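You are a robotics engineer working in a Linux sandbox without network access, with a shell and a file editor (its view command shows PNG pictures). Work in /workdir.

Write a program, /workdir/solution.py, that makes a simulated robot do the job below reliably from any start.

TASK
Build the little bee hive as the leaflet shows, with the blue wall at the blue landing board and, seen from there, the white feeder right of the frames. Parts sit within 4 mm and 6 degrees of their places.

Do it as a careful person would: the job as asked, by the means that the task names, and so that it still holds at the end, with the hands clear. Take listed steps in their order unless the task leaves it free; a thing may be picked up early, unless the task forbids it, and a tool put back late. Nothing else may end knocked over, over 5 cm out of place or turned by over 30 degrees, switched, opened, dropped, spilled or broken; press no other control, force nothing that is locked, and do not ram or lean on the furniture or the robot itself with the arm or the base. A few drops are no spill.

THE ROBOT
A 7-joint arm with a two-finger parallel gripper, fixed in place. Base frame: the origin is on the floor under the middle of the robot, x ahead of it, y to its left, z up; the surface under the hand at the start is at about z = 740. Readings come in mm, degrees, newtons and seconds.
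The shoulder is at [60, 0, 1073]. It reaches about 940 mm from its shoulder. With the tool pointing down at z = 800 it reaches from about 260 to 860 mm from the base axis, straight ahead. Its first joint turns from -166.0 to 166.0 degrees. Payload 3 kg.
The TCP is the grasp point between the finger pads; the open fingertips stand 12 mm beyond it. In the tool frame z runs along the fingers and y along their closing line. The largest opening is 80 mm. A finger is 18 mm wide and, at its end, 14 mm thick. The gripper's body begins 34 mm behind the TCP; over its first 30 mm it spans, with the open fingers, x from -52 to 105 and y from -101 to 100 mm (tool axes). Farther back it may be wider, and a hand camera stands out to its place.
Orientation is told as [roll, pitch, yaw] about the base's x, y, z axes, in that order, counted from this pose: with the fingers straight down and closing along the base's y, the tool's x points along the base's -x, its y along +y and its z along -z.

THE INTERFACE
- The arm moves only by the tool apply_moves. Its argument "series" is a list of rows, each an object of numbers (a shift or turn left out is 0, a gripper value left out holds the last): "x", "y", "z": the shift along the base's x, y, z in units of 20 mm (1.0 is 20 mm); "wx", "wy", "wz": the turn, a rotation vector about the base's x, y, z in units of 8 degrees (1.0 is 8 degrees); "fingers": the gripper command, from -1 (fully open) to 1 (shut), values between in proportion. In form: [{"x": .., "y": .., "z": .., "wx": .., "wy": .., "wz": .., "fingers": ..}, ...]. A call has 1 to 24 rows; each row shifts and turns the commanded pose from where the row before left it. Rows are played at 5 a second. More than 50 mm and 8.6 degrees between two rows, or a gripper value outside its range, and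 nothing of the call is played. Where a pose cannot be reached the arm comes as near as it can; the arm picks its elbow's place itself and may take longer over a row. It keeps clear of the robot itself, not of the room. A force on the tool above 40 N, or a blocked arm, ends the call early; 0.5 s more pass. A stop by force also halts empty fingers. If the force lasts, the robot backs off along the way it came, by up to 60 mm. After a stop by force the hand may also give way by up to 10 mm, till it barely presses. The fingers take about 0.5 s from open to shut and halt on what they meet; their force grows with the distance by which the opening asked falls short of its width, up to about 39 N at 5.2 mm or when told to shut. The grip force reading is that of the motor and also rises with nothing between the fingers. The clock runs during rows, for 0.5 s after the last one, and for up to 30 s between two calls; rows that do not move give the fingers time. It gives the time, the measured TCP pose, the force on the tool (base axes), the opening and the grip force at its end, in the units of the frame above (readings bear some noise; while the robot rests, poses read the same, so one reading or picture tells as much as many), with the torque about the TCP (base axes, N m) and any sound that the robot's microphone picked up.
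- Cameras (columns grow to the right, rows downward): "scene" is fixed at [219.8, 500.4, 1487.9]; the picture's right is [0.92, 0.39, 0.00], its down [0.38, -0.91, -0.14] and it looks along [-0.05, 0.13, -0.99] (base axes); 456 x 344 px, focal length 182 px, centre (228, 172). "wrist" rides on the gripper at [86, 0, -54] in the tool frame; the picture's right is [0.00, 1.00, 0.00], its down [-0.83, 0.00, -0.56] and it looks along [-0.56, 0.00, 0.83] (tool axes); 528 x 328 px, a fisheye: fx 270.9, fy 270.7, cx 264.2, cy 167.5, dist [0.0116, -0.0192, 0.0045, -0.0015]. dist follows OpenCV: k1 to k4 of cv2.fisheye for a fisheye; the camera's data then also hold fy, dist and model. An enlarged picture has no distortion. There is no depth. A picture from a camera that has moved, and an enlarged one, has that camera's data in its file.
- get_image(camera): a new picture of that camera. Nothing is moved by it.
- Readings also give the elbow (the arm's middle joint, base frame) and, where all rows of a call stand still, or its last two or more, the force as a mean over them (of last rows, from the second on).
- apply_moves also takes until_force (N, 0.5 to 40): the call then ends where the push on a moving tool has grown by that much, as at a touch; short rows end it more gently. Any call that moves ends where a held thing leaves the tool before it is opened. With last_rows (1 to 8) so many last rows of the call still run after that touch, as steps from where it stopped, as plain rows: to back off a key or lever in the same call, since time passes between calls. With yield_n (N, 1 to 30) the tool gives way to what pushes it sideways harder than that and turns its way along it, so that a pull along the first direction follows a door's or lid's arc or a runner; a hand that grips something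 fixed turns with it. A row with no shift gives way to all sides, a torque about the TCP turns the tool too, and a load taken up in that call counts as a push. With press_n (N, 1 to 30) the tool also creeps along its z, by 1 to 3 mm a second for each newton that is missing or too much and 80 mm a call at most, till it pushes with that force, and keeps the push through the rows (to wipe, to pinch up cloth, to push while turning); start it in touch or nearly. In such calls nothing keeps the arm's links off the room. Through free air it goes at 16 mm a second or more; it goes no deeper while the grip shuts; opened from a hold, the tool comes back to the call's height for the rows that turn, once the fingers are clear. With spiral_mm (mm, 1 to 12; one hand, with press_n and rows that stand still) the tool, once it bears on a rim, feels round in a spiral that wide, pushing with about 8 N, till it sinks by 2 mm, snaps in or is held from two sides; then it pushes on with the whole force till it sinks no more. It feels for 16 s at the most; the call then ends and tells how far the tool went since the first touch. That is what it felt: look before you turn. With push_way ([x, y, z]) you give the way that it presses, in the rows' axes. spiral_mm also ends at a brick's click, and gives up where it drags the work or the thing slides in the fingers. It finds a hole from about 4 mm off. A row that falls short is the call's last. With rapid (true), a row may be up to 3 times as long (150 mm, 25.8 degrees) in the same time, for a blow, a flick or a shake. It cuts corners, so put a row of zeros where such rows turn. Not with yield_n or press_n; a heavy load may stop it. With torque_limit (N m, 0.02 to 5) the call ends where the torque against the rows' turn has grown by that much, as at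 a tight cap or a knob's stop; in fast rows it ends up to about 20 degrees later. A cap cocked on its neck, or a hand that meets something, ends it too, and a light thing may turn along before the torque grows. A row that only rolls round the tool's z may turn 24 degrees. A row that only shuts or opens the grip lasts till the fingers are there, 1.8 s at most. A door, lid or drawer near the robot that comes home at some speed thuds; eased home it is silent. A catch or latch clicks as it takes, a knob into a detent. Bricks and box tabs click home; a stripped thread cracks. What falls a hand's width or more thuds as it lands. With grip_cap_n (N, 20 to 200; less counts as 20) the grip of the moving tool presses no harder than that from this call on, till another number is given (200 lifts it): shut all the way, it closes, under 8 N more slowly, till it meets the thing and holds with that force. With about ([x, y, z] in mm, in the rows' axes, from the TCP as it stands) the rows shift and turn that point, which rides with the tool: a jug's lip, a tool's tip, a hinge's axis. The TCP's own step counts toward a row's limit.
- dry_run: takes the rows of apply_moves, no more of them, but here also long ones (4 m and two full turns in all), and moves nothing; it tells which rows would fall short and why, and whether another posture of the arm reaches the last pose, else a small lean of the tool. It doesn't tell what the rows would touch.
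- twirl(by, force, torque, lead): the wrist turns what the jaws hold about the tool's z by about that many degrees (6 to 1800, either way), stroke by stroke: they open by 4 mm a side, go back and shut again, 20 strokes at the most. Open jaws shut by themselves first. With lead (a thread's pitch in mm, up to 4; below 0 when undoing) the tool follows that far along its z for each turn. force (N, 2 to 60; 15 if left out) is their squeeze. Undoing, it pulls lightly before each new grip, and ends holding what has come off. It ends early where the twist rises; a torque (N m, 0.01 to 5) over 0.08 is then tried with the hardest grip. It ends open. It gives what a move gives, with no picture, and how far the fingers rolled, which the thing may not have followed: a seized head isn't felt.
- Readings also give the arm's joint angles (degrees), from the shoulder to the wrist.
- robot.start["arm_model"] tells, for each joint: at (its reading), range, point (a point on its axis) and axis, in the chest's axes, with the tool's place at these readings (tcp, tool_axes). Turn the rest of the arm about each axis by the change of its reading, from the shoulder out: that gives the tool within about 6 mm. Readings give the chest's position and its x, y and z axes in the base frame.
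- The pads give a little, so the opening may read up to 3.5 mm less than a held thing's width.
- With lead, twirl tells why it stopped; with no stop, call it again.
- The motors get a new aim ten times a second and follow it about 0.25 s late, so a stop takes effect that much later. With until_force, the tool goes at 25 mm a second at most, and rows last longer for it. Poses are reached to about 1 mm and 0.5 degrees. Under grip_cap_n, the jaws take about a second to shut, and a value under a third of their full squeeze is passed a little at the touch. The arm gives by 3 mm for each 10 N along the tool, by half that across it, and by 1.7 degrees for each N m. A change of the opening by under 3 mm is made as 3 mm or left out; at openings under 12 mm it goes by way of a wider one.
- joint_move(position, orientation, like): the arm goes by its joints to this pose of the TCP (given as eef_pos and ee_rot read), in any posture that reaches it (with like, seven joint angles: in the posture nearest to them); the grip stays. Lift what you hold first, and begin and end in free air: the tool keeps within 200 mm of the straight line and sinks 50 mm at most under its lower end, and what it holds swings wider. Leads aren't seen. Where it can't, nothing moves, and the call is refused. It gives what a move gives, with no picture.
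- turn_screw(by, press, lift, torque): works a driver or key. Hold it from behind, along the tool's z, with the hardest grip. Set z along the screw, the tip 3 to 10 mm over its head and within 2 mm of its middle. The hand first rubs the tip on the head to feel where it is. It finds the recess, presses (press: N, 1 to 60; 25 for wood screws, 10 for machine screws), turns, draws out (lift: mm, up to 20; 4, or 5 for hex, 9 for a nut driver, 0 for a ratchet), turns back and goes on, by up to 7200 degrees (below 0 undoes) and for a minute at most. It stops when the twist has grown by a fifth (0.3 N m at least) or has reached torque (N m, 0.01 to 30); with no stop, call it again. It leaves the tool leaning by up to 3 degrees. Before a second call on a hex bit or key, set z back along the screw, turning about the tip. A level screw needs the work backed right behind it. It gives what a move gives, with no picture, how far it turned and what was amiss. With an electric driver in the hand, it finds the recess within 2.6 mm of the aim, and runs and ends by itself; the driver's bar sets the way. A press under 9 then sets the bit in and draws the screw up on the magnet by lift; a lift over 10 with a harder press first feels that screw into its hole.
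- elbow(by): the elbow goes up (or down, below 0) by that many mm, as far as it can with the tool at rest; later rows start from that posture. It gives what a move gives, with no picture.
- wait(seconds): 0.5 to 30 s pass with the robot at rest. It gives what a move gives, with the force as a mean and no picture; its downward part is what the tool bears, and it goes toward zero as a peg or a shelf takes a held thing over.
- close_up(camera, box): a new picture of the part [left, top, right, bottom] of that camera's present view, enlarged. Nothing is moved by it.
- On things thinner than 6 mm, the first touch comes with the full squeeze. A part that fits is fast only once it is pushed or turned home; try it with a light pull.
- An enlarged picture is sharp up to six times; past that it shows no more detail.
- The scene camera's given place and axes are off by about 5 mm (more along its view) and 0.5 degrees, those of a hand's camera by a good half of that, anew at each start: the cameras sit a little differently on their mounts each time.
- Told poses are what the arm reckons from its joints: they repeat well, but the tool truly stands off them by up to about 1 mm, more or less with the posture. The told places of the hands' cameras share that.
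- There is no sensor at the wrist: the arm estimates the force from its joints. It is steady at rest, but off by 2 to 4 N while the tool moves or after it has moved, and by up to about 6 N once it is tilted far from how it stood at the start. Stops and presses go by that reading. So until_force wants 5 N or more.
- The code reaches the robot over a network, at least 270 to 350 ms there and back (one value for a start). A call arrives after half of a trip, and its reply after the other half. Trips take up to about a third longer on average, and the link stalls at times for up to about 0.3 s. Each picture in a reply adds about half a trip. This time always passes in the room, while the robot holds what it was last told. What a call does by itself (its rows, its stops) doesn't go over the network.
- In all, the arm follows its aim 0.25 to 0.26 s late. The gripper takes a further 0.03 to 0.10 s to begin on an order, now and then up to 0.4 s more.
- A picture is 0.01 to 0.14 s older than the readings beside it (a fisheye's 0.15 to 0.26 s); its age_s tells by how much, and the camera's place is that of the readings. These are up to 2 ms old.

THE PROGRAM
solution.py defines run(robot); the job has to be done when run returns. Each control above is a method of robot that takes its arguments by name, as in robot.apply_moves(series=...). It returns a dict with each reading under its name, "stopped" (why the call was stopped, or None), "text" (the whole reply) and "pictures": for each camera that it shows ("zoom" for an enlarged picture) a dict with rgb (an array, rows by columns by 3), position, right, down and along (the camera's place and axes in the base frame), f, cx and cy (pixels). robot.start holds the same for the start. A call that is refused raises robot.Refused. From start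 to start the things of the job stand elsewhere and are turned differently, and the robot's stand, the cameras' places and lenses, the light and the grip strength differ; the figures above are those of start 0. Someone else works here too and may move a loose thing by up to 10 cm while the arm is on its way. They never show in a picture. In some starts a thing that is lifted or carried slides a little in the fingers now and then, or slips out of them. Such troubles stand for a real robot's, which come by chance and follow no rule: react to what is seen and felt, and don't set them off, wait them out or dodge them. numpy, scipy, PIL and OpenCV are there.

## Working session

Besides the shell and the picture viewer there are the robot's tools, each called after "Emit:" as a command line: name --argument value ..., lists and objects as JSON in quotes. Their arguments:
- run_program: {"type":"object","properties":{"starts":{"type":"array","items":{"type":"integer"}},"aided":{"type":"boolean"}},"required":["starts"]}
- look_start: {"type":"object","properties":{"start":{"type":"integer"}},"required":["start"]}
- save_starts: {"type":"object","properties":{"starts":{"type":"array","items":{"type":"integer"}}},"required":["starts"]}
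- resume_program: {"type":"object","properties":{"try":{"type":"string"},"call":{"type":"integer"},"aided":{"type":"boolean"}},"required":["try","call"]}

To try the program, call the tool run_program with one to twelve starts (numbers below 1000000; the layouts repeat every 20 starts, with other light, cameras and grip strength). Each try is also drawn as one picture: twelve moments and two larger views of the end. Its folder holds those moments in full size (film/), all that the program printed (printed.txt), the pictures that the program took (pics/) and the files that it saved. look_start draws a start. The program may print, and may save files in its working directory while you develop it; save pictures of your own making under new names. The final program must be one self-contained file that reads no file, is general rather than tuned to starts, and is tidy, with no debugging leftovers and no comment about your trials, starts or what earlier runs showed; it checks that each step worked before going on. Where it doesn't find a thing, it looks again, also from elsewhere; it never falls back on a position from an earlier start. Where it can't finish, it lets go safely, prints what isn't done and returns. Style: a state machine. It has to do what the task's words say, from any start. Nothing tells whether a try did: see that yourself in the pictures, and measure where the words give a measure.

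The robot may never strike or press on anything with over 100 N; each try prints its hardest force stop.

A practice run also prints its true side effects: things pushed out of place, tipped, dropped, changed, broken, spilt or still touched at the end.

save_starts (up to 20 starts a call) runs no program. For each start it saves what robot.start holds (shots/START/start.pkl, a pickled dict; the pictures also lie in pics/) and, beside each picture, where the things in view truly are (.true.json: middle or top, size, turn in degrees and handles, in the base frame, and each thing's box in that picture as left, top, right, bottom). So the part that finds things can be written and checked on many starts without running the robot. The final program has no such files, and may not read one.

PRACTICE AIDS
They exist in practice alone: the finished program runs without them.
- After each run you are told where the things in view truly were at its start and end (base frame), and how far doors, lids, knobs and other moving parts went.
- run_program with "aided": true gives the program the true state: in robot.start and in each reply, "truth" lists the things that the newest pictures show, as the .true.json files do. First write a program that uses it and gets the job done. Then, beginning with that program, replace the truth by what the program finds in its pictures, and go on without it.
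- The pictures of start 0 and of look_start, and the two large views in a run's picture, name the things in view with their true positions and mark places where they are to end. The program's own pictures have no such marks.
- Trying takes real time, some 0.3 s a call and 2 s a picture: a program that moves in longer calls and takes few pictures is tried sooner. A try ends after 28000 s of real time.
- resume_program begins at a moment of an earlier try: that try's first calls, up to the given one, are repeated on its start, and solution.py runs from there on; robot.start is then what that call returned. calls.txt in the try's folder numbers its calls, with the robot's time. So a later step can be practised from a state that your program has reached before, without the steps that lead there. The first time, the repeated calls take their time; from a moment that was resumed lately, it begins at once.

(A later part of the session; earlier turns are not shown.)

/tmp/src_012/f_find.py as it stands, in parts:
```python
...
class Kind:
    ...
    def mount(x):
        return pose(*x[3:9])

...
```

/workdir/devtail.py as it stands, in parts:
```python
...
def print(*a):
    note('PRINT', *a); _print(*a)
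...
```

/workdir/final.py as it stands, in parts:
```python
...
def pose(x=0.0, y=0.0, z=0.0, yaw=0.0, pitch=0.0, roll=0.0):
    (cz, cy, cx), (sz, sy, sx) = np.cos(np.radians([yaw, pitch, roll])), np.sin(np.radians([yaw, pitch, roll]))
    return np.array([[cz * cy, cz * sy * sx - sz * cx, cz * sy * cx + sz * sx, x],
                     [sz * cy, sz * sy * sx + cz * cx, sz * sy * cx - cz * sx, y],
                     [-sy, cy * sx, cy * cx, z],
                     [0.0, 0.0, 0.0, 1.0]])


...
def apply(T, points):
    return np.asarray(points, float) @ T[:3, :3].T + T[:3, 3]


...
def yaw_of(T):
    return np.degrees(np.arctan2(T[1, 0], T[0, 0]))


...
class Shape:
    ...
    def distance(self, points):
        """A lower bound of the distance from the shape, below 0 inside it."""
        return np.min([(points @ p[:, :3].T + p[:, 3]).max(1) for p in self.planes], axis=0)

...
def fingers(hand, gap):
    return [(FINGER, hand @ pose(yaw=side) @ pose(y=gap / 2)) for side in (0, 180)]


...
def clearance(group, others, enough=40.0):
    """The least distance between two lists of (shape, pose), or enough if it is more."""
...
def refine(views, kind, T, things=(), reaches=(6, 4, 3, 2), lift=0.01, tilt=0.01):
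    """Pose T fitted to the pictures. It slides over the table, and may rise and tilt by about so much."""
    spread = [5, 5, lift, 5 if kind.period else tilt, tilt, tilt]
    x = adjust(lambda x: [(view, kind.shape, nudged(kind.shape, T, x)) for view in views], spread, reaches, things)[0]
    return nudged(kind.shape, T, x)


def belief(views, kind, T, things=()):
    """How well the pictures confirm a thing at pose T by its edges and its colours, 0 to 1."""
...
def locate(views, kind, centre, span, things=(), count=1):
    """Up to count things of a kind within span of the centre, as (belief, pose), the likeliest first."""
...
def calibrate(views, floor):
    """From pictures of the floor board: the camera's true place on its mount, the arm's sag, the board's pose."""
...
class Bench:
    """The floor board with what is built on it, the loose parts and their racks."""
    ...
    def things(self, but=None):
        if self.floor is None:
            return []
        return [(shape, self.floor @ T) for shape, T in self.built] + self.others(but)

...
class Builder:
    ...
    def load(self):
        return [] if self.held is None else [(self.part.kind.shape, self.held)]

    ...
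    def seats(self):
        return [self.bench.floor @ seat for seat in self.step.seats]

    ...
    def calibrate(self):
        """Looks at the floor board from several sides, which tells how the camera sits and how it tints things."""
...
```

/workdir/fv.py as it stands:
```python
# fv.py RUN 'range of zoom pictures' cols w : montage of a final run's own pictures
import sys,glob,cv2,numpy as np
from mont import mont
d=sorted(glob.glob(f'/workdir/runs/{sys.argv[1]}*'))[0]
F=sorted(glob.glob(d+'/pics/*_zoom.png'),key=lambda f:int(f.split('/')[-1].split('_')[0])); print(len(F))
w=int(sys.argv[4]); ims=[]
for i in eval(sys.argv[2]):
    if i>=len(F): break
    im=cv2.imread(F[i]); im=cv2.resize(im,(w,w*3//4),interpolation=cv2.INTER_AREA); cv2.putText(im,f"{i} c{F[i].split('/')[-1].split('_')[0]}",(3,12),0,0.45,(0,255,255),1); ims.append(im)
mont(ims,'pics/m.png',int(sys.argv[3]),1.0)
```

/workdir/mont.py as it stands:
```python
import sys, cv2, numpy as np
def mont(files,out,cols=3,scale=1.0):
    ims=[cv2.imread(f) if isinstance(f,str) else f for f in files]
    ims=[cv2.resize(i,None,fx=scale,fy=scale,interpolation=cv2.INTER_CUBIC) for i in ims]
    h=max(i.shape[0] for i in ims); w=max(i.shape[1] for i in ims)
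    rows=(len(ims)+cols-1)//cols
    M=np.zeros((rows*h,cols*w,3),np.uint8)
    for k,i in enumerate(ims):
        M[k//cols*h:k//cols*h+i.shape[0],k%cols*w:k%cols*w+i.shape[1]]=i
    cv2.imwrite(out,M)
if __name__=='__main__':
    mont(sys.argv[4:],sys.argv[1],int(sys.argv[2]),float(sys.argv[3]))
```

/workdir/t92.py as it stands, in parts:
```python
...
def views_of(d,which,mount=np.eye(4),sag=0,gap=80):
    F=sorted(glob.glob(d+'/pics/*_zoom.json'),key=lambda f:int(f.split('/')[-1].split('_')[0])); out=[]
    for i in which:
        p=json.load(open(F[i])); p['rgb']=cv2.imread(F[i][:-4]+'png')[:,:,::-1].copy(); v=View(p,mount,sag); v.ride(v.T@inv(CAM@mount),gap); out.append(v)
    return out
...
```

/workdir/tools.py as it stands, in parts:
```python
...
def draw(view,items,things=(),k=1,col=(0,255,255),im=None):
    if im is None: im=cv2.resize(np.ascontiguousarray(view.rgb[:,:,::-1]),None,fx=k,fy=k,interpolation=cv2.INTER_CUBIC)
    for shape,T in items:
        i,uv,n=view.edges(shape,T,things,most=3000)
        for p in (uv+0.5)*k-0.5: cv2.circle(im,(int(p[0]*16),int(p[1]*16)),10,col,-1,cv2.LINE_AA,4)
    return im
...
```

```bash
cd /workdir && cat shots/238/pics/000_scene.true.json | python -c "
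import json,sys
d=json.load(sys.stdin)
print(type(d), len(d))
for t in (d if isinstance(d,list) else d.values()): print(str(t)[:200])" | tail -8; python - <<'E'
from t92 import *
d='runs/055_start238'; F=pose(330,551,740,-3)
V=views_of(d,range(6)); mount,sag,f0=calibrate(V,F); print(mount[:3,3],sag,f0[:3,3])
V=views_of(d,[80,81,82,83,86,87,88,89],mount,sag)
B=Bench(); B.floor=F
for st in STEPS[:8]: B.add(st.kind.shape,st.seats[0])
r=locate(V[:1],ROOF_KIND,np.array([600,600,740.]),200,B.things()); print([(a,T[:3,3],yaw_of(T)) for a,T in r])
T=refine(V,ROOF_KIND,r[0][1],B.things()); print(T[:3,3],yaw_of(T),belief(V,ROOF_KIND,T,B.things()))
for z in (783.3,775,770,761):
  H=pose(510,516.4,z,-51.7,27.1,0.4)
  print(z,clearance([(HAND,H)],[(ROOF,T)],60),clearance(fingers(H,74),[(ROOF,T)],60))
H=pose(510,516.4,783.3,-51.7,27.1,0.4)
P=apply(inv(H)@T,ROOF.points); dd=HAND.distance(P); k=np.argsort(dd)[:5]; print(P[k],dd[k],ROOF.points[k])
for sh,U in B.things():
  P=apply(inv(H)@U,sh.points); dd=HAND.distance(P); k=np.argmin(dd); print(P[k],dd[k])
mont([draw(v,[(ROOF,T)],[(ROOF,T)]) for v in V[:4]],'pics/m.png',2,0.9)
E
```

```text
<class 'dict'> 2
0.0
[{'name': 'hive floor board', 'centre': [330.0, 551.0, 752.0], 'size': [236.0, 198.0, 24.0], 'yaw': -3.0, 'tilt': 0, 'foot_top_z': [740.0, 764.0], 'box': [187, 147, 234, 201]}, {'name': 'corner post',
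[ 2.26  2.98 -1.83] 0.3060810970777525 [329.91 550.6  740.  ]
[(np.float64(0.03439404499225877), array([655.78, 567.  , 740.  ]), np.float64(42.542613083276066))]
[655.82 567.21 740.  ] 42.71525233979278 0.022504836877073907
783.3 -6.041843686037128 -16.04967428680458
775 -10.61207008910561 -21.81441302453989
770 -13.396567323992624 -21.933013273524065
761 -18.378051166292813 -23.1702137714923
[[17.72 96.89 59.73]
 [17.89 94.4  59.83]
 [18.06 91.91 59.94]
 [18.23 89.41 60.04]
 [18.4  86.92 60.15]] [-6.04 -5.89 -5.74 -5.58 -5.43] [[-48.75  11.    89.  ]
 [-51.25  11.    89.  ]
 [-53.75  11.    89.  ]
 [-56.25  11.    89.  ]
 [-58.75  11.    89.  ]]
[ 20.11 -97.53 -10.71] 46.709009843695895
[-258.78 -140.55  -36.02] 180.45967942367992
[-141.27   10.12   23.07] 50.81113638232136
[-28.39 -77.02  20.78] 16.36779966550558
[-142.48 -227.74  -44.98] 146.97553670667537
[-158.26    0.94   13.93] 69.91459553841852
[-237.65 -171.91  -26.84] 158.00517300142485
[-110.07  -31.15   37.47] 17.147447903308038
[-40.58 -86.26   2.25] 34.746766078839364
```

```bash
cd /workdir && python - <<'E'
from t92 import *
d=json.load(open('shots/238/pics/000_scene.true.json'))
th=[v for v in d.values() if isinstance(v,list)][0]
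print([(t['name'],t['centre'],t['yaw'],t['size']) for t in th if t['name'] not in('corner post','comb frame','end wall')])
r=[t for t in th if 'roof' in t['name']]
if r:
  T=pose(*r[0]['centre'][:2],740,r[0]['yaw'])
  for z in (783.3,775,770,761):
    H=pose(510,516.4,z,-51.7,27.1,0.4)
    print(z,clearance([(HAND,H)],[(ROOF,T)],60),clearance(fingers(H,74),[(ROOF,T)],60))
  H=pose(510,516.4,783.3,-51.7,27.1,0.4)
  P=apply(inv(H)@T,ROOF.points); dd=HAND.distance(P); k=np.argsort(dd)[:5]; print(P[k],dd[k],ROOF.points[k])
E
```

```text
[('hive floor board', [330.0, 551.0, 752.0], -3.0, [236.0, 198.0, 24.0]), ('notched wall', [70.0, 476.0, 798.0], 0.0, [187.0, 9.0, 105.0]), ('entrance wall', [70.0, 522.0, 798.0], 0.0, [187.0, 9.0, 105.0]), ('syrup feeder', [154.0, 653.0, 798.0], 0.0, [26.0, 152.0, 88.0]), ('entrance block', [498.0, 452.0, 752.0], 30.0, [56.0, 23.0, 24.0]), ('crown board', [676.0, 423.0, 751.0], 0.0, [226.0, 158.0, 22.0])]
```

```bash
cd /workdir && python - <<'E'
from t92 import *
d='runs/055_start238'; F=pose(330,551,740,-3)
V=views_of(d,range(6)); mount,sag,f0=calibrate(V,F)
V=views_of(d,list(range(0,24)),mount,sag)
best=[]
for i,v in enumerate(V):
  r=locate([v],ROOF_KIND,np.array([650,620,740.]),200,[])
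  if r and r[0][0]>0.3: best.append((r[0][0],i,r[0][1])); print(i,round(r[0][0],2),r[0][1][:3,3],yaw_of(r[0][1]))
T=max(best,key=lambda b:b[0])[2]
W=views_of(d,[80,81,82,83],mount,sag)
T2=refine(W,ROOF_KIND,T,[]); print(T2[:3,3],yaw_of(T2))
for T in (T,T2):
  for z in (783.3,775,770,761):
    H=pose(510,516.4,z,-51.7,27.1,0.4)
    print(z,clearance([(HAND,H)],[(ROOF,T)],60),clearance(fingers(H,74),[(ROOF,T)],60))
H=pose(510,516.4,783.3,-51.7,27.1,0.4)
P=apply(inv(H)@T,ROOF.points); dd=HAND.distance(P); k=np.argsort(dd)[:5]; print(P[k],dd[k],ROOF.points[k])
mont([draw(v,[(ROOF,T)],[(ROOF,T)]) for v in W],'pics/m.png',2,0.9)
E
```

```text
0 0.8 [677.31 643.74 740.  ] 175.90038852861449
2 0.78 [677.54 644.62 740.  ] -3.982885602313215
8 0.77 [677.62 644.98 740.  ] 176.06047311134523
9 0.89 [677.48 645.22 740.  ] 176.08504464865587
[677.36 644.68 740.  ] 175.97653464146467
783.3 27.53496382707361 0.324047954031613
775 20.704922168206625 -1.0080204509104647
770 16.297505428292215 0.22231661553395554
761 8.994493365901047 2.189268726639
783.3 27.62033019404976 0.21160635836940855
775 20.63835682140434 -1.2215793122036054
770 16.380598281539477 -0.07309015822337983
761 8.929526560989295 1.8904741602673312
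[[ 35.56 101.49   8.73]
 [ 34.06  99.64   7.97]
 [ 37.06 103.35   9.48]
 [ 32.56  97.79   7.22]
 [ 31.06  95.93   6.47]] [27.62 28.03 28.71 28.78 29.53] [[58.75 98.   35.5 ]
 [61.25 98.   35.5 ]
 [56.25 98.   35.5 ]
 [63.75 98.   35.5 ]
 [66.25 98.   35.5 ]]
```

View /workdir/pics/m.png

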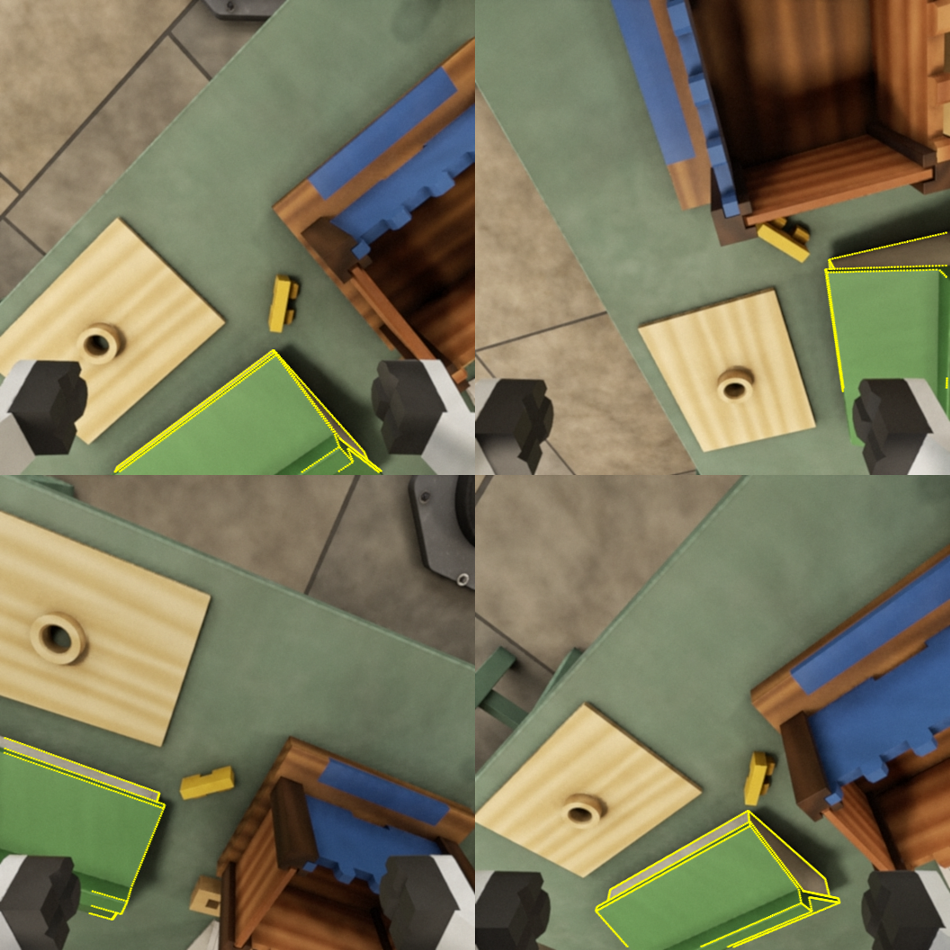

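```bash
cd /workdir && python fv.py 055_start242 'range(84,148)' 8 240; grep close_up runs/055_start242/calls.txt | awk 'NR>84 && NR<=148 {printf "%d:%s ", NR-1,$1}'
```

```text
187
84:350 85:362 86:364 87:366 88:368 89:372 90:374 91:388 92:390 93:400 94:402 95:404 96:406 97:410 98:412 99:426 100:428 101:441 102:443 103:445 104:447 105:451 106:453 107:465 108:467 109:480 110:482 111:484 112:486 113:490 114:492 115:506 116:508 117:521 118:523 119:537 120:542 121:544 122:556 123:558 124:569 125:573 126:575 127:587 128:589 129:600 130:604 131:606 132:618 133:620 134:622 135:624 136:628 137:630 138:642 139:644 140:655 141:659 142:661 143:673 144:675 145:686 146:690 147:692 
```

View /workdir/pics/m.png

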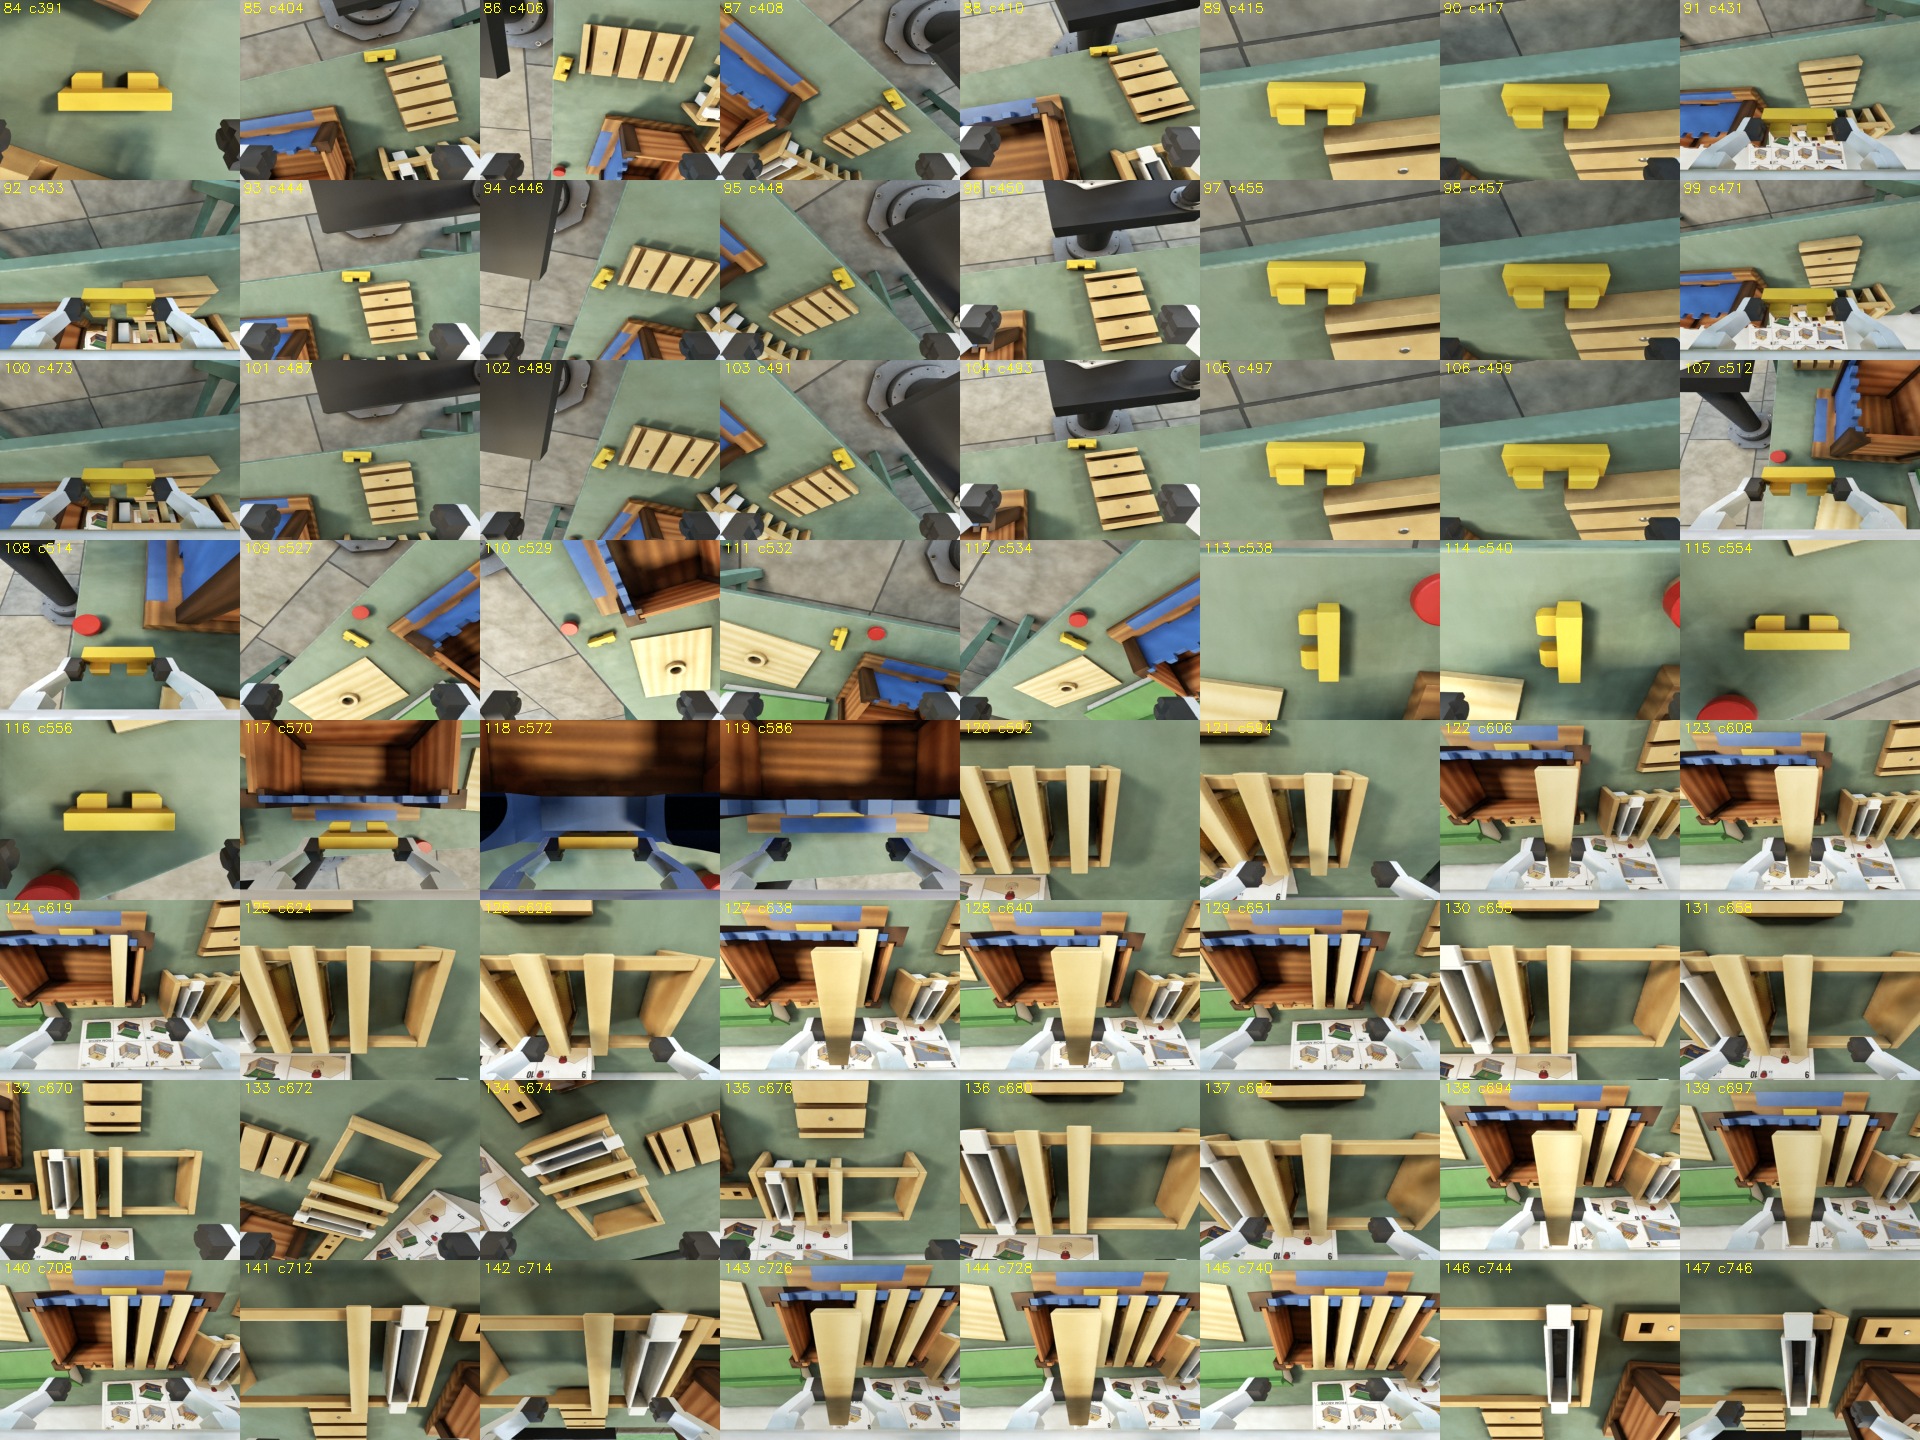

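```bash
cd /workdir && sed -n '370,400p;412,441p' runs/055_start242/calls.txt | awk '{printf "%s:%s:%s  ", $1,$2,$4} END{print ""}'; cat > solution.py <<'E'
def run(robot):
    print(robot.start["text"][:1200])
E
```

```text
370:672.8:dry_run  371:674.3:apply_moves  372:674.7:close_up  373:677.4:apply_moves  374:677.8:close_up  375:679.5:apply_moves  376:682.3:apply_moves  377:683.5:apply_moves  378:684.8:apply_moves  379:686.0:apply_moves  380:687.8:apply_moves  381:689.5:apply_moves  382:691.1:apply_moves  383:694.7:apply_moves  384:695.0:dry_run  385:696.3:apply_moves  386:696.7:dry_run  387:698.3:apply_moves  388:698.6:close_up  389:702.0:apply_moves  390:702.4:close_up  391:704.1:apply_moves  392:706.6:apply_moves  393:708.6:apply_moves  394:709.9:apply_moves  395:711.3:apply_moves  396:712.9:apply_moves  397:716.4:apply_moves  398:718.0:apply_moves  399:720.5:joint_move  400:720.8:close_up  412:750.0:close_up  413:751.5:apply_moves  414:754.3:apply_moves  415:755.6:apply_moves  416:756.8:apply_moves  417:758.0:apply_moves  418:759.8:apply_moves  419:761.4:apply_moves  420:763.3:apply_moves  421:766.9:apply_moves  422:767.2:dry_run  423:768.4:apply_moves  424:768.8:dry_run  425:770.4:apply_moves  426:770.7:close_up  427:773.8:apply_moves  428:774.1:close_up  429:775.8:apply_moves  430:777.1:apply_moves  431:778.3:apply_moves  432:780.8:apply_moves  433:783.0:apply_moves  434:784.3:apply_moves  435:785.7:apply_moves  436:788.9:apply_moves  437:789.9:apply_moves  438:790.9:apply_moves  439:792.2:apply_moves  440:794.6:joint_move  441:795.0:close_up  
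```

Emit:
resume_program --try "055_start242" --call 382

```text
start 242: the program ran to its end; ended at 691 s after 0 calls; force stops 0; side effects: mh block is still touched; picture: runs/060_start242/film.png
truly, at the start (base frame, mm): hive floor board middle [365.0, 520.0, 752.0], turned -5.0 degrees; corner post middle [260.0, 693.0, 807.0], turned 0.0 degrees; corner post middle [320.0, 693.0, 807.0], turned 90.0 degrees; corner post middle [380.0, 693.0, 807.0], turned 0.0 degrees; corner post middle [440.0, 693.0, 807.0], turned 90.0 degrees; end wall middle [70.0, 384.0, 798.0], turned 0.0 degrees; end wall middle [70.0, 430.0, 798.0], turned 0.0 degrees; notched wall middle [70.0, 476.0, 798.0], turned 0.0 degrees; entrance wall middle [70.0, 522.0, 798.0], turned 0.0 degrees; comb frame middle [-34.0, 653.0, 796.0], turned 0.0 degrees; comb frame middle [13.0, 653.0, 796.0], turned 0.0 degrees; comb frame middle [60.0, 653.0, 796.0], turned 0.0 degrees; comb frame middle [107.0, 653.0, 796.0], turned 0.0 degrees; syrup feeder middle [154.0, 653.0, 798.0], turned 0.0 degrees; entrance block middle [188.0, 421.0, 752.0], turned -65.0 degrees; crown board middle [692.0, 484.0, 751.0], turned -12.0 degrees
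truly, at the end (base frame, mm): hive floor board middle [365.0, 520.0, 752.0], turned -5.0 degrees; corner post middle [273.0, 609.0, 807.0], turned 85.0 degrees; corner post middle [472.0, 592.0, 807.0], turned -4.0 degrees; corner post middle [461.0, 460.0, 807.0], turned -95.0 degrees; corner post middle [261.0, 478.0, 807.0], turned 175.0 degrees; end wall middle [267.0, 543.0, 816.0], turned 85.0 degrees; end wall middle [466.0, 526.0, 816.0], turned 85.0 degrees; notched wall middle [372.0, 600.0, 816.0], turned 175.0 degrees; entrance wall middle [361.0, 469.0, 816.0], turned -5.0 degrees; comb frame middle [-34.0, 653.0, 796.0], turned 0.0 degrees; comb frame middle [13.0, 653.0, 796.0], turned 0.0 degrees; comb frame middle [60.0, 653.0, 796.0], turned 0.0 degrees; comb frame middle [107.0, 653.0, 796.0], turned 0.0 degrees; syrup feeder middle [154.0, 653.0, 798.0], turned 0.0 degrees; entrance block middle [120.0, 338.0, 837.0], turned -10.0 degrees; crown board middle [692.0, 484.0, 751.0], turned -12.0 degrees
t: 691.1
eef_pos: [120.0, 334.2, 846.7]
ee_rot: [0.2, -15.1, 79.7]
ft_force: [-0.4, -1.3, -2.5]
torque: [0.09, -0.04, -0.19]
finger_gap: 55.0
finger_force: 36.7
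joint angles: [29.9, -0.1, 32.9, 167.2, -71.5, -4.9, 55.1]
elbow: [97.0, 73.0, 1388.8]
out of reach, approached as far as the arm can: row 3 (row 3: the arm can't take that pose from this posture; short by 9.0 mm and 0.0 degrees)
joints allow a turn about the tool's z of: [30.0, -270.0]
chest position: [-0.1, -0.0, 1073.0]
chest axes: [[1.0, 0.0, 0.0001], [0.0, 1.0, 0.0001], [-0.0001, -0.0001, 1.0]]
```

```bash
cd /workdir && python fv.py 055_start246 'range(88,128)' 8 240; grep close_up runs/055_start246/calls.txt | awk 'NR>88 && NR<=128 {printf "%d:%s ", NR-1,$1}'; cat src/f_find.py
```

```text
180
88:373 89:376 90:378 91:380 92:382 93:386 94:392 95:394 96:406 97:408 98:413 99:420 100:424 101:426 102:438 103:440 104:445 105:452 106:456 107:458 108:472 109:474 110:487 111:489 112:491 113:493 114:497 115:499 116:511 117:513 118:527 119:532 120:534 121:546 122:548 123:559 124:562 125:564 126:566 127:568 

# ---------------------------------------------------------------- finding the parts

# Ranges of hue, saturation and brightness.
CEDAR = (10, 38, 0.28, 0.9, 0.25, 1.0)
BLUE = (198, 250, 0.14, 1.0, 0.15, 1.0)
DARK = (0, 38, 0.2, 0.9, 0.05, 0.66)
PINE = (30, 68, 0.06, 0.58, 0.5, 1.0)
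COMB = (24, 52, 0.5, 1.0, 0.12, 1.0)
WHITE = (-30, 330, 0.0, 0.27, 0.55, 1.0)
YELLOW = (39, 66, 0.33, 1.0, 0.4, 1.0)
RED = (-18, 14, 0.27, 1.0, 0.25, 1.0)
GREEN = (78, 140, 0.22, 1.0, 0.15, 1.0)

# Red, green and blue of the fingers' white shanks, and of the floor board's wood and paint taken together.
SHANK_TINT, FLOOR_TINT = np.array([1.03, 1.0, 0.97]), np.array([1.06, 1.0, 0.905])
SHANK = lattice([0], (15, 17, 19), (20, 23, 26))


class Kind:
    """A kind of thing: its shape, its period about z, the heights it stands at and the step of a search for it.

    Spots are points that show their colour from above when it stands, those of its body do so however it lies.
    Twists are turns about z after which it looks much the same.
    """

    def __init__(self, name, shape, period, levels, step, spots, body=None, twists=(0,)):
        self.name, self.shape, self.period, self.step, self.twists = name, shape, period, step, twists
        self.spots, self.body = spots, body or spots
        self.rests = [pose(z=TABLE + level) for level in levels]

    def outline(self, T):
        """The indices of the edge points that border on upward faces at pose T: lengthwise ones, and the others."""
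        shape, up = self.shape, T[2, :3]
        i = np.flatnonzero(shape.sharp & (np.maximum(shape.n1 @ up, shape.n2 @ up) > 0.45))
        i = i[~shape.hides(5000 * up, shape.points[i])]
        along = np.abs(shape.tangents[i])
        lengthwise = along[:, along.sum(0).argmax()] > 0.7
        return i[lengthwise], i[~lengthwise]

    def colours(self, view, T, shifts):
        """For pose T under each of the shifts, how many spots are in view and how many show their colour."""
        seen, right = np.zeros((2, len(shifts)))
        for colour, points in self.spots:
            uv = view.project(apply(T, points)[:, None] + shifts)
            seen += view.inside(uv).mean(0) / len(self.spots)
            right += view.coloured(colour, uv).mean(0) / len(self.spots)
        return seen, right


TEETH = lattice((-18, -86, -54, 18, 54, 86), [0], [103])
LONG_WALL = lattice((0, -84, 84, -42, 42), [0], (52, 20, 84))
FLOOR_KIND = Kind("floor board", FLOOR, 360, [0], 7.0,
                  [(CEDAR, lattice((108, -108, -55, 0, 55), (0, -35, 45, 60), [BOARD])),
                   (BLUE, lattice((0, -35, 35, -66, 66), [-86], [BOARD]))])
POST_KIND = Kind("post", POST, 360, [BOARD], 1.6, [(DARK, lattice((2, 9), (2, 9), [104]))],
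                 [(DARK, np.vstack([[2, 2, 52], lattice((-6, 6), (-6, 6), (97, 8, 70, 35))]))], (0, 90, 180, 270))
END_KIND = Kind("end wall", END_WALL, 180, [6], 2.5, [(CEDAR, lattice((0, -28, 28, -55, 55), [0], [104]))],
                [(CEDAR, lattice((0, -50, 50), [0], (52, 10, 95)))])
BACK_KIND = Kind("notched wall", BACK_WALL, 180, [6], 2.5, [(CEDAR, TEETH)], [(CEDAR, LONG_WALL)])
BLUE_KIND = Kind("blue wall", BLUE_WALL, 180, [6], 2.5, [(BLUE, TEETH)], [(BLUE, LONG_WALL)])
BLOCK_KIND = Kind("entrance block", BLOCK, 360, [0], 2.0, [(YELLOW, lattice((0, -23, 23), [-6], [22]))],
                  [(YELLOW, np.vstack([lattice((0, -22, 22), [-6], (13, 19)), lattice((-15, 15), (-6, 5), [5])]))])
FRAME_KIND = Kind("frame", FRAME, 180, [101.4], 3.0, [(PINE, lattice((0, -35, 35, -70, 70), (-4, 4), [0]))],
                  [(PINE, lattice((0, -35, 35, -68, 68), [0], [-5])), (COMB, lattice((0, -32, 32), [0], (-30, -66)))])
FEEDER_KIND = Kind("feeder", FEEDER, 180, [101.4, 87.5], 3.0, [(WHITE, lattice((-62, -71, 62, 71), (-4, 4), [0]))],
                   [(WHITE, np.vstack([lattice((-62, -69, 62, 69), [0], [-5]),
                                       lattice((-42, 0, 42), [0], (-45, -75))]))])
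CROWN_KIND = Kind("crown board", CROWN, 180, [0], 6.0,
                  [(PINE, lattice((102, -102, -50, 50), (25, -25, -68, 68), [6.7]))])
PLUG_KIND = Kind("plug", PLUG, 0, [0], 2.0, [(RED, np.vstack([[0, 0, PLUG_TOP], ring(10, PLUG_TOP, 6)]))],
                 [(RED, ring(14, 22, 8)), (CEDAR, ring(6, 3, 4))])
ROOF_KIND = Kind("roof", ROOF, 180, [0], 7.0, [(GREEN, lattice((0, -60, 60, -118, 118), (-88, 88), [39])),
                                               (GREEN, lattice((0, -60, 60, -118, 118), [0], [RIDGE]))])
KIT = {ROOF_KIND: 1, CROWN_KIND: 1, BLUE_KIND: 1, BACK_KIND: 1, END_KIND: 2, FEEDER_KIND: 1, FRAME_KIND: 4,
       POST_KIND: 4, BLOCK_KIND: 1, PLUG_KIND: 1}


def candidates(view, kind, rest, centre, span, keep):
    """Poses of a thing resting within span of the centre, as its colours and its outline suggest them."""
    colour, points = kind.spots[0]
    anchor = apply(rest, points[0])
    ticks = np.arange(-span, span + kind.step, kind.step)
    places = lattice(centre[0] + ticks, centre[1] + ticks, [0])
    uv = view.project(places + anchor[2] * UP)
    scale = view.f / (view.eye[2] - anchor[2])
    blur = float(np.clip(round(kind.step * scale * 0.5), 1, 6))
    border = np.ones((int(24 * scale),) * 2, np.uint8)
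    edged = cv2.dilate((view.slope(1.0)[..., ::2].sum(2) > 0.015).astype(np.uint8), border)
    places = places[view.coloured(colour, uv) & view.pick(edged, uv)]
    rest = shifted(rest, -anchor * [1, 1, 0])
    i = np.concatenate([part[np.linspace(0, len(part) - 1, n).astype(int)]
                        for part, n in zip(kind.outline(rest), (45, 25))])
    reach = np.linalg.norm(apply(rest, kind.shape.corners)[:, :2], axis=1).max()
    count = int(np.radians(kind.period) * reach / kind.step / 2.2 / 4 + 1) * 4
    found = []
    for yaw in np.arange(count if kind.period else 1) * kind.period / count:
        T = pose(yaw=yaw) @ rest
        seen, right = kind.colours(view, T, places)
        shifts = places[(seen > 0.5) & (right > 0.84 * seen)][:30000]
        for chosen, most in ((i[::7], 400), (i, 12 * keep)):
            if len(shifts):
                edge = apply(T, kind.shape.points[chosen]) + shifts[:, None]
                uv = view.project(edge)
                along = unit(view.project(edge + kind.shape.tangents[chosen] @ T[:3, :3].T) - uv)
                contrast = view.contrast(uv, along[..., ::-1] * [1, -1], blur)
                visible = view.inside(uv)
                score = np.sum(np.sqrt(np.minimum(contrast, 0.3)) * visible, 1) / (visible.sum(1) + len(chosen) / 10)
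                order = np.argsort(-score)[:most]
                shifts, score = shifts[order], score[order]
        found += [(score[k], shifted(T, shift)) for k, shift in enumerate(shifts)]
    best = []
    for _, T in sorted(found, key=lambda f: -f[0])[:400 * keep]:
        if len(best) < keep and not any(alike(kind, T, U, 3 * kind.step + 4) for U in best):
            best.append(T)
    return best


def alike(kind, A, B, within):
    """Whether two poses of a kind are the same but for its symmetry."""
    D = inv(A) @ B
    turn = wrap(yaw_of(D), kind.period) if kind.period else 0.0
    return (np.linalg.norm(apply(D, kind.shape.centre) - kind.shape.centre) < within and tilt_of(D) < 30
            and np.radians(abs(turn)) * kind.shape.radius < 2 * within)


def slid(T, x):
    """Pose T, shifted over the table by x[0], x[1] and turned about its own origin by x[2]."""
    return pose(*(T[:3, 3] + [x[0], x[1], 0]), x[2]) @ pose(*-T[:3, 3]) @ T


def nudged(shape, T, x):
    """Pose T, shifted by x[:3] and turned by x[3:] about the shape's middle, in base axes."""
    centre = apply(T, shape.centre)
    return pose(*(centre + x[:3]), *x[3:]) @ pose(*-centre) @ T


def refine(views, kind, T, things=(), reaches=(6, 4, 3, 2), lift=0.01, tilt=0.01):
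    """Pose T fitted to the pictures. It slides over the table, and may rise and tilt by about so much."""
    spread = [5, 5, lift, 5 if kind.period else tilt, tilt, tilt]
    x = adjust(lambda x: [(view, kind.shape, nudged(kind.shape, T, x)) for view in views], spread, reaches, things)[0]
    return nudged(kind.shape, T, x)


def belief(views, kind, T, things=()):
    """How well the pictures confirm a thing at pose T by its edges and its colours, 0 to 1."""
    def colours(groups):
        seen, right = np.zeros((2, len(groups)))
        for view, (k, (colour, points)) in itertools.product(views, enumerate(groups)):
            points = apply(T, points)
            uv = view.project(points[view.unhidden(points, things)])
            seen[k] += view.inside(uv).sum()
            right[k] += view.coloured(colour, uv).sum()
        return np.mean((right + 0.5) / (seen + 1))

    return support(views, kind.shape, T, things) * max(colours(kind.spots), colours(kind.body))


def overlaps(shape, T, things):
    core = apply(T, [solid.mean(0) for solid in shape.solids])
    return (clearance([(shape, T)], things, 1.0) < -2.5
            or any(other.gap_to(apply(inv(U), core), 1.0) < -1 for other, U in things))


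def locate(views, kind, centre, span, things=(), count=1):
    """Up to count things of a kind within span of the centre, as (belief, pose), the likeliest first."""
    tried, rated = [], []
    for view, rest in itertools.product(views, kind.rests):
        for T in candidates(view, kind, rest, centre, span, count + 2):
            if not any(alike(kind, T, U, 2 * kind.step) for U in tried) and not overlaps(kind.shape, T, things):
                U = refine(views, kind, refine([view], kind, T, things, (6, 3)), things, (4, 3, 2))
                tried += [T, U]
                rated.append((belief(views, kind, U, things), U))
    found = []
    for rating, T in sorted(rated, key=lambda r: -r[0]):
        if len(found) < count and not overlaps(kind.shape, T, [*things, *((kind.shape, U) for _, U in found)]):
            found.append((rating, T))
    return found


def calibrate(views, floor):
    """From pictures of the floor board: the camera's true place on its mount, the arm's sag, the board's pose."""
    def layout(x):
        for view in views:
            view.remount(pose(*x[3:9]), x[9])
        return [(view, FLOOR, slid(floor, x)) for view in views]

    x = adjust(layout, [8, 8, 2, 4, 4, 8, 0.5, 0.5, 0.5, 0.6], (14, 10, 7, 5, 3, 2, 2))[0]
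    return pose(*x[3:9]), x[9], slid(floor, x)


def fit_in_hand(view, shape, held, down, search=True):
    """A held thing's pose in the hand's frame, and the share of its edges that were found.

    It may have slid from the pose `held` along down, and swung between the pads. In the search for
    that, the less likely a pose is, the better it has to fit.
    """
    def fit(T):
        x, share, _ = adjust(lambda x: [(view, shape, pose(*x) @ T)], [2, 0.7, 2, 0.3, 1.0, 0.3], (6, 4, 3, 2, 2))
        return pose(*x) @ T, share

    def best_of(slides, turns, across, keep):
        poses = [shifted(pose(pitch=turn * min(60 / shape.radius, 2)) @ held, slide * down)
                 for slide in slides for turn in turns]
        shifts = lattice(np.arange(-2, 2.1, 0.8), np.arange(-across, across + 0.1, 0.8), np.arange(-1.6, 1.7, 0.8))
        starts = sweep([view], shape, poses, shifts @ [down, np.cross(down, [0, 1, 0]), [0, 1, 0]], 0.6, keep=keep)
        return max(map(fit, starts), key=lambda f: f[1], default=(held, 0))

    down = unit(down * [1, 0, 1])
    best, share = max(fit(held), best_of([0], [0], 1.6, 3), key=lambda f: f[1])
    depths = np.arange(0, 25, 4.8)
    for slides, turns, across, margin in ((depths, [0], 1.6, 0.04), (depths, range(-10, 11), 6.4, 0.15)):
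        if search and share + margin < 0.95:
            T, found = best_of(slides, turns, across, 6)
            if found > share + margin:
                best, share = T, found
    return best, share


# ---------------------------------------------------------------- finding a part however it lies

class Cloud:
    """For each cell of a box over the table, how likely the pictures make it that a colour is there."""
    CELL = 5.0

    def __init__(self, views, colour, centre, span, things):
        self.corner = np.r_[centre[:2] - span, TABLE - self.CELL / 2]
        self.size = (np.array([2 * span, 2 * span, 260]) / self.CELL).astype(int)
        places = self.corner + self.CELL * np.indices(self.size).reshape(3, -1).T
        shown = np.array([view.coloured(colour, view.project(places)) for view in views])
        cells = np.flatnonzero((shown.sum(0) >= 2) & (places[:, 2] > TABLE))
        for shape, T in things:
            cells = cells[shape.distance(apply(inv(T), places[cells])) > 0]
        points = places[cells]
        seen = np.array([view.inside(view.project(points)) & view.unhidden(points, things) for view in views])
        votes = np.sum(seen & shown[:, cells], axis=0)
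        self.likely = np.zeros(len(places))
        self.likely[cells] = ((votes + 0.5) / (seen.sum(0) + 1)) ** 2
        self.places = places[self.likely > 0.55]

    def at(self, points):
        cell = np.clip(((points - self.corner) / self.CELL + 0.5).astype(int), 0, self.size - 1)
        return self.likely[np.ravel_multi_index(np.moveaxis(cell, -1, 0), self.size)]


def edge_scores(views, shape, i, R, t, blur):
    """The mean contrast along the shape's edge points i, for each of many poses (R, t)."""
    total, count = np.zeros((2, len(R)))
    points, tangents = (np.einsum("nij,mj->nmi", R, v[i]) for v in (shape.points, shape.tangents))
    points += t[:, None]
    for view in views:
        eye = np.einsum("nji,nj->ni", R, view.eye - t)
        facing = [eye @ n[i].T > np.sum(n[i] * shape.points[i], axis=1) for n in (shape.n1, shape.n2)]
        uv = view.project(points)
        along = unit(view.project(points + tangents) - uv)
        contrast = view.contrast(uv, along[..., ::-1] * [1, -1], round(blur * view.scale(t.mean(0)) + 0.5))
        visible = (facing[0] | facing[1]) & view.inside(uv)
        total += np.sum(np.sqrt(np.minimum(contrast, 0.3)) * visible, axis=1)
        count += visible.sum(1)
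    return total / (count + len(i) / 4)


def hunt(views, kind, centre, span, things):
    """The likeliest pose of a thing that lies anyhow within span of the centre, as (belief, pose).

    Random poses are sifted by colour, then climb by their edges, and the best are fitted.
    """
    shape, random = kind.shape, np.random.default_rng(0)
    clouds = [(Cloud(views, colour, centre, span, things), points) for colour, points in kind.body]
    anchors, anchor = clouds[0][0].places, kind.body[0][1][0]
    if not len(anchors):
        return 0.0, None

    def colours(R, t):
        return np.mean([cloud.at(np.einsum("nij,mj->nmi", R, points) + t[:, None]).mean(1)
                        for cloud, points in clouds], axis=0)

    def scores(R, t, blur):
        sunk = np.maximum(TABLE - 3 - (R[:, 2] @ shape.corners.T).min(1) - t[:, 2], 0)
        return edge_scores(views, shape, edge, R, t, blur) * np.sqrt(colours(R, t)) * np.exp(-sunk / 20)

    def best(values, count, R, t):
        order = np.argsort(-values)[:count]
        return R[order], t[order]

    sharp = np.flatnonzero(shape.sharp)
    edge = random.choice(sharp[shape.outermost(shape.points[sharp])], 48, replace=False)
    square = Rotation.create_group("O").as_matrix()
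    found = []
    for batch in range(24):
        R = (spin(UP, random.uniform(0, 90, 60000)) @ random.choice(square, 60000) if batch % 3 == 0
             else Rotation.random(60000, random).as_matrix())
        t = random.choice(anchors, len(R)) - R @ anchor
        R, t = best(colours(R, t), 2500, R, t)
        found.append(best(scores(R, t, 4.0), 14, R, t))
    R, t = map(np.concatenate, zip(*found))
    for size in (5.0, 4.0, 3.0, 3.0, 2.0, 2.0, 1.3, 1.0):
        jitter = random.normal(0, size, (len(R), 40, 6)) * random.random((len(R), 40, 1))
        jitter[:, 0] = 0
        turns = Rotation.from_rotvec(jitter[..., 3:].reshape(-1, 3) * 1.5 / shape.radius).as_matrix()
        middles = (t + R @ shape.centre)[:, None] + jitter[..., :3]
        R = turns @ np.repeat(R, 40, axis=0)
        t = middles.reshape(-1, 3) - R @ shape.centre
        values = scores(R, t, 0.7 * size).reshape(-1, 40)
        chosen = values.argmax(1) + 40 * np.arange(len(values))
        R, t = best(values.max(1), int(0.85 * len(values)), R[chosen], t[chosen])

    def fit(T):
        T = refine(views, kind, T, things, (6, 4, 3, 2), 5, 5)
        return belief(views, kind, T, things) * (not overlaps(shape, T, things)), T

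    poses = []
    for T in (np.vstack([np.c_[r, p], [0, 0, 0, 1]]) for r, p in zip(R, t)):
        if len(poses) < 10 and all(separation(shape, T, U) > 12 for U in poses):
            poses.append(T)
    fits = sorted(map(fit, poses), key=lambda f: -f[0])
    return max(fits + [fit(T @ flip) for _, T in fits[:2] for flip in flips(kind)], key=lambda f: f[0])


def flips(kind):
    """The turns of a kind that leave its bulk about where it is."""
    points = np.vstack([points for _, points in kind.body])
    middle, extent = (points.min(0) + points.max(0)) / 2, np.ptp(kind.shape.corners, axis=0)
    turns = [R for R in Rotation.create_group("O").as_matrix() if np.abs(np.abs(R @ extent) - extent).max() < 15]
    return [np.vstack([np.c_[R, middle - R @ middle], [0, 0, 0, 1]]) for R in turns]
```

View /workdir/pics/m.png

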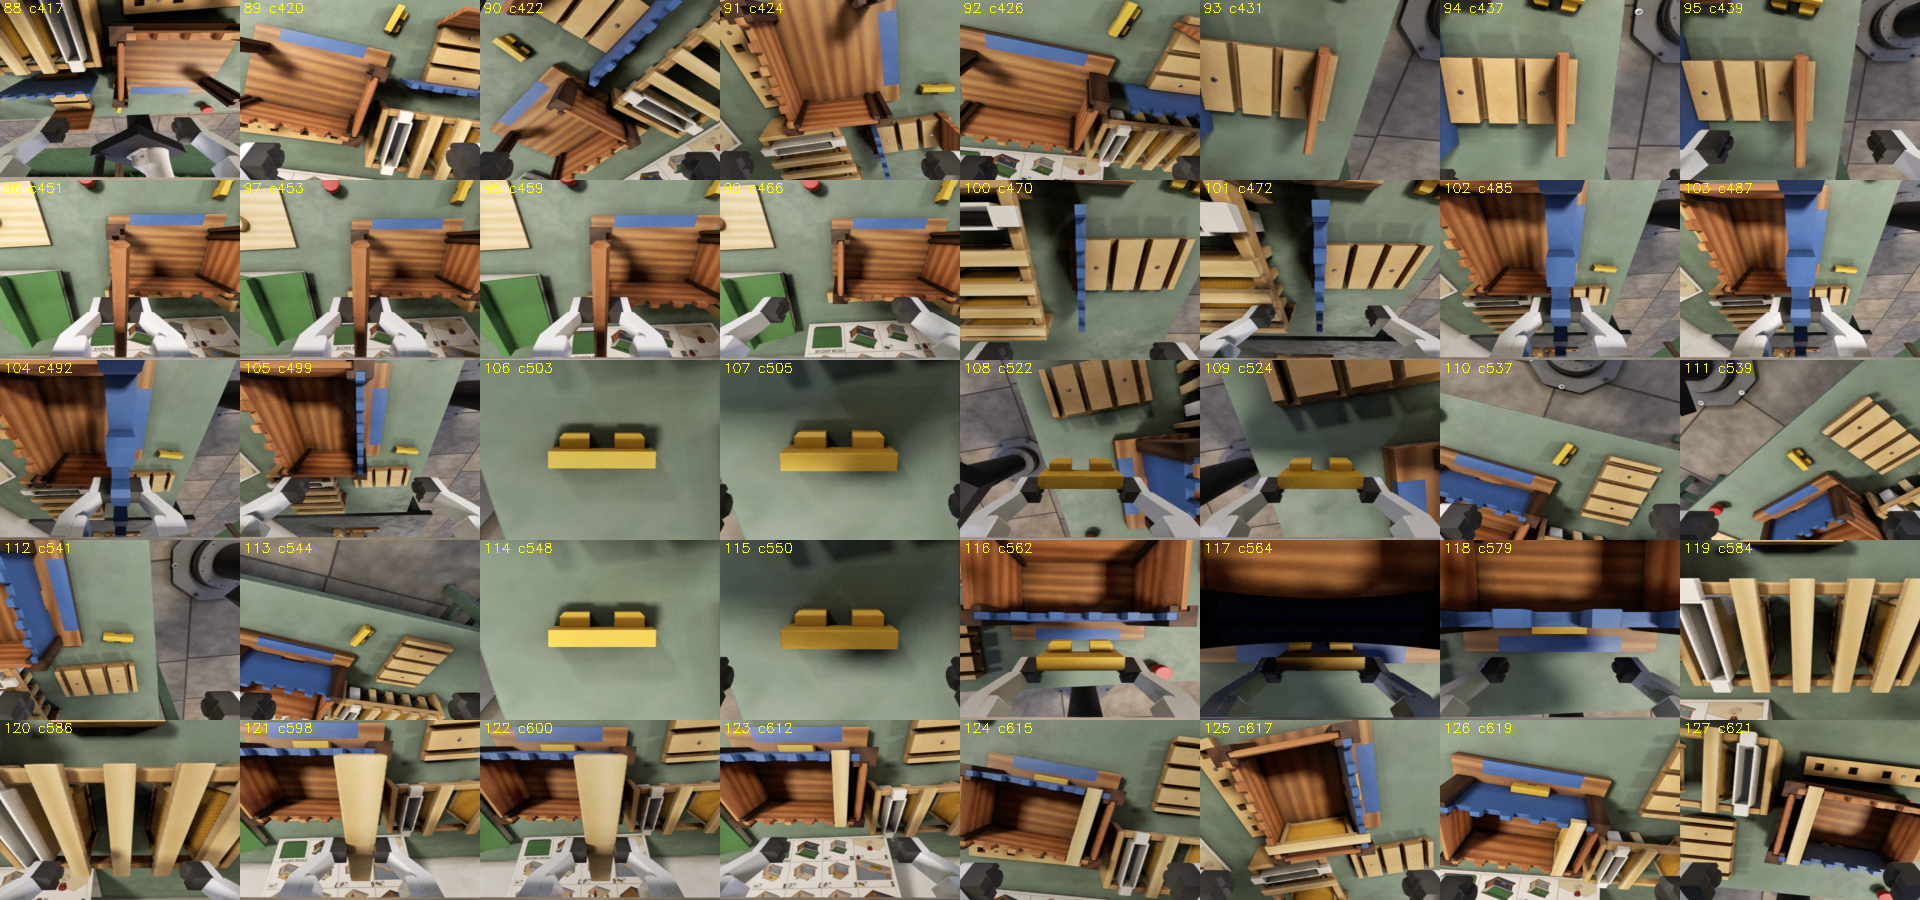

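```bash
cd /workdir && sed -n '456,474p;499,512p' runs/055_start246/calls.txt | awk '{printf "%s:%s:%s  ", $1,$2,$4} END{print ""}'; cat > solution.py <<'E'
def run(robot):
    print(robot.start["text"][:1500])
    print(robot.wait(seconds=0.5)["text"][:500])
E
```

```text
456:878.7:close_up  457:880.7:apply_moves  458:881.0:close_up  459:882.6:apply_moves  460:885.3:apply_moves  461:886.6:apply_moves  462:887.9:apply_moves  463:889.2:apply_moves  464:891.0:apply_moves  465:892.7:apply_moves  466:895.2:apply_moves  467:896.3:dry_run  468:896.7:dry_run  469:898.1:apply_moves  470:898.5:dry_run  471:900.2:apply_moves  472:900.7:close_up  473:903.4:apply_moves  474:903.8:close_up  499:950.9:close_up  500:952.3:apply_moves  501:955.3:apply_moves  502:956.6:apply_moves  503:957.9:apply_moves  504:959.1:apply_moves  505:961.0:apply_moves  506:962.7:apply_moves  507:965.2:apply_moves  508:970.8:joint_move  509:971.2:dry_run  510:973.0:apply_moves  511:973.3:close_up  512:976.1:apply_moves  
```

Emit:
save_starts --starts '[246]'

```text
shots/246: start.pkl, pics/000_scene.true.json, pics/000_wrist.true.json
```

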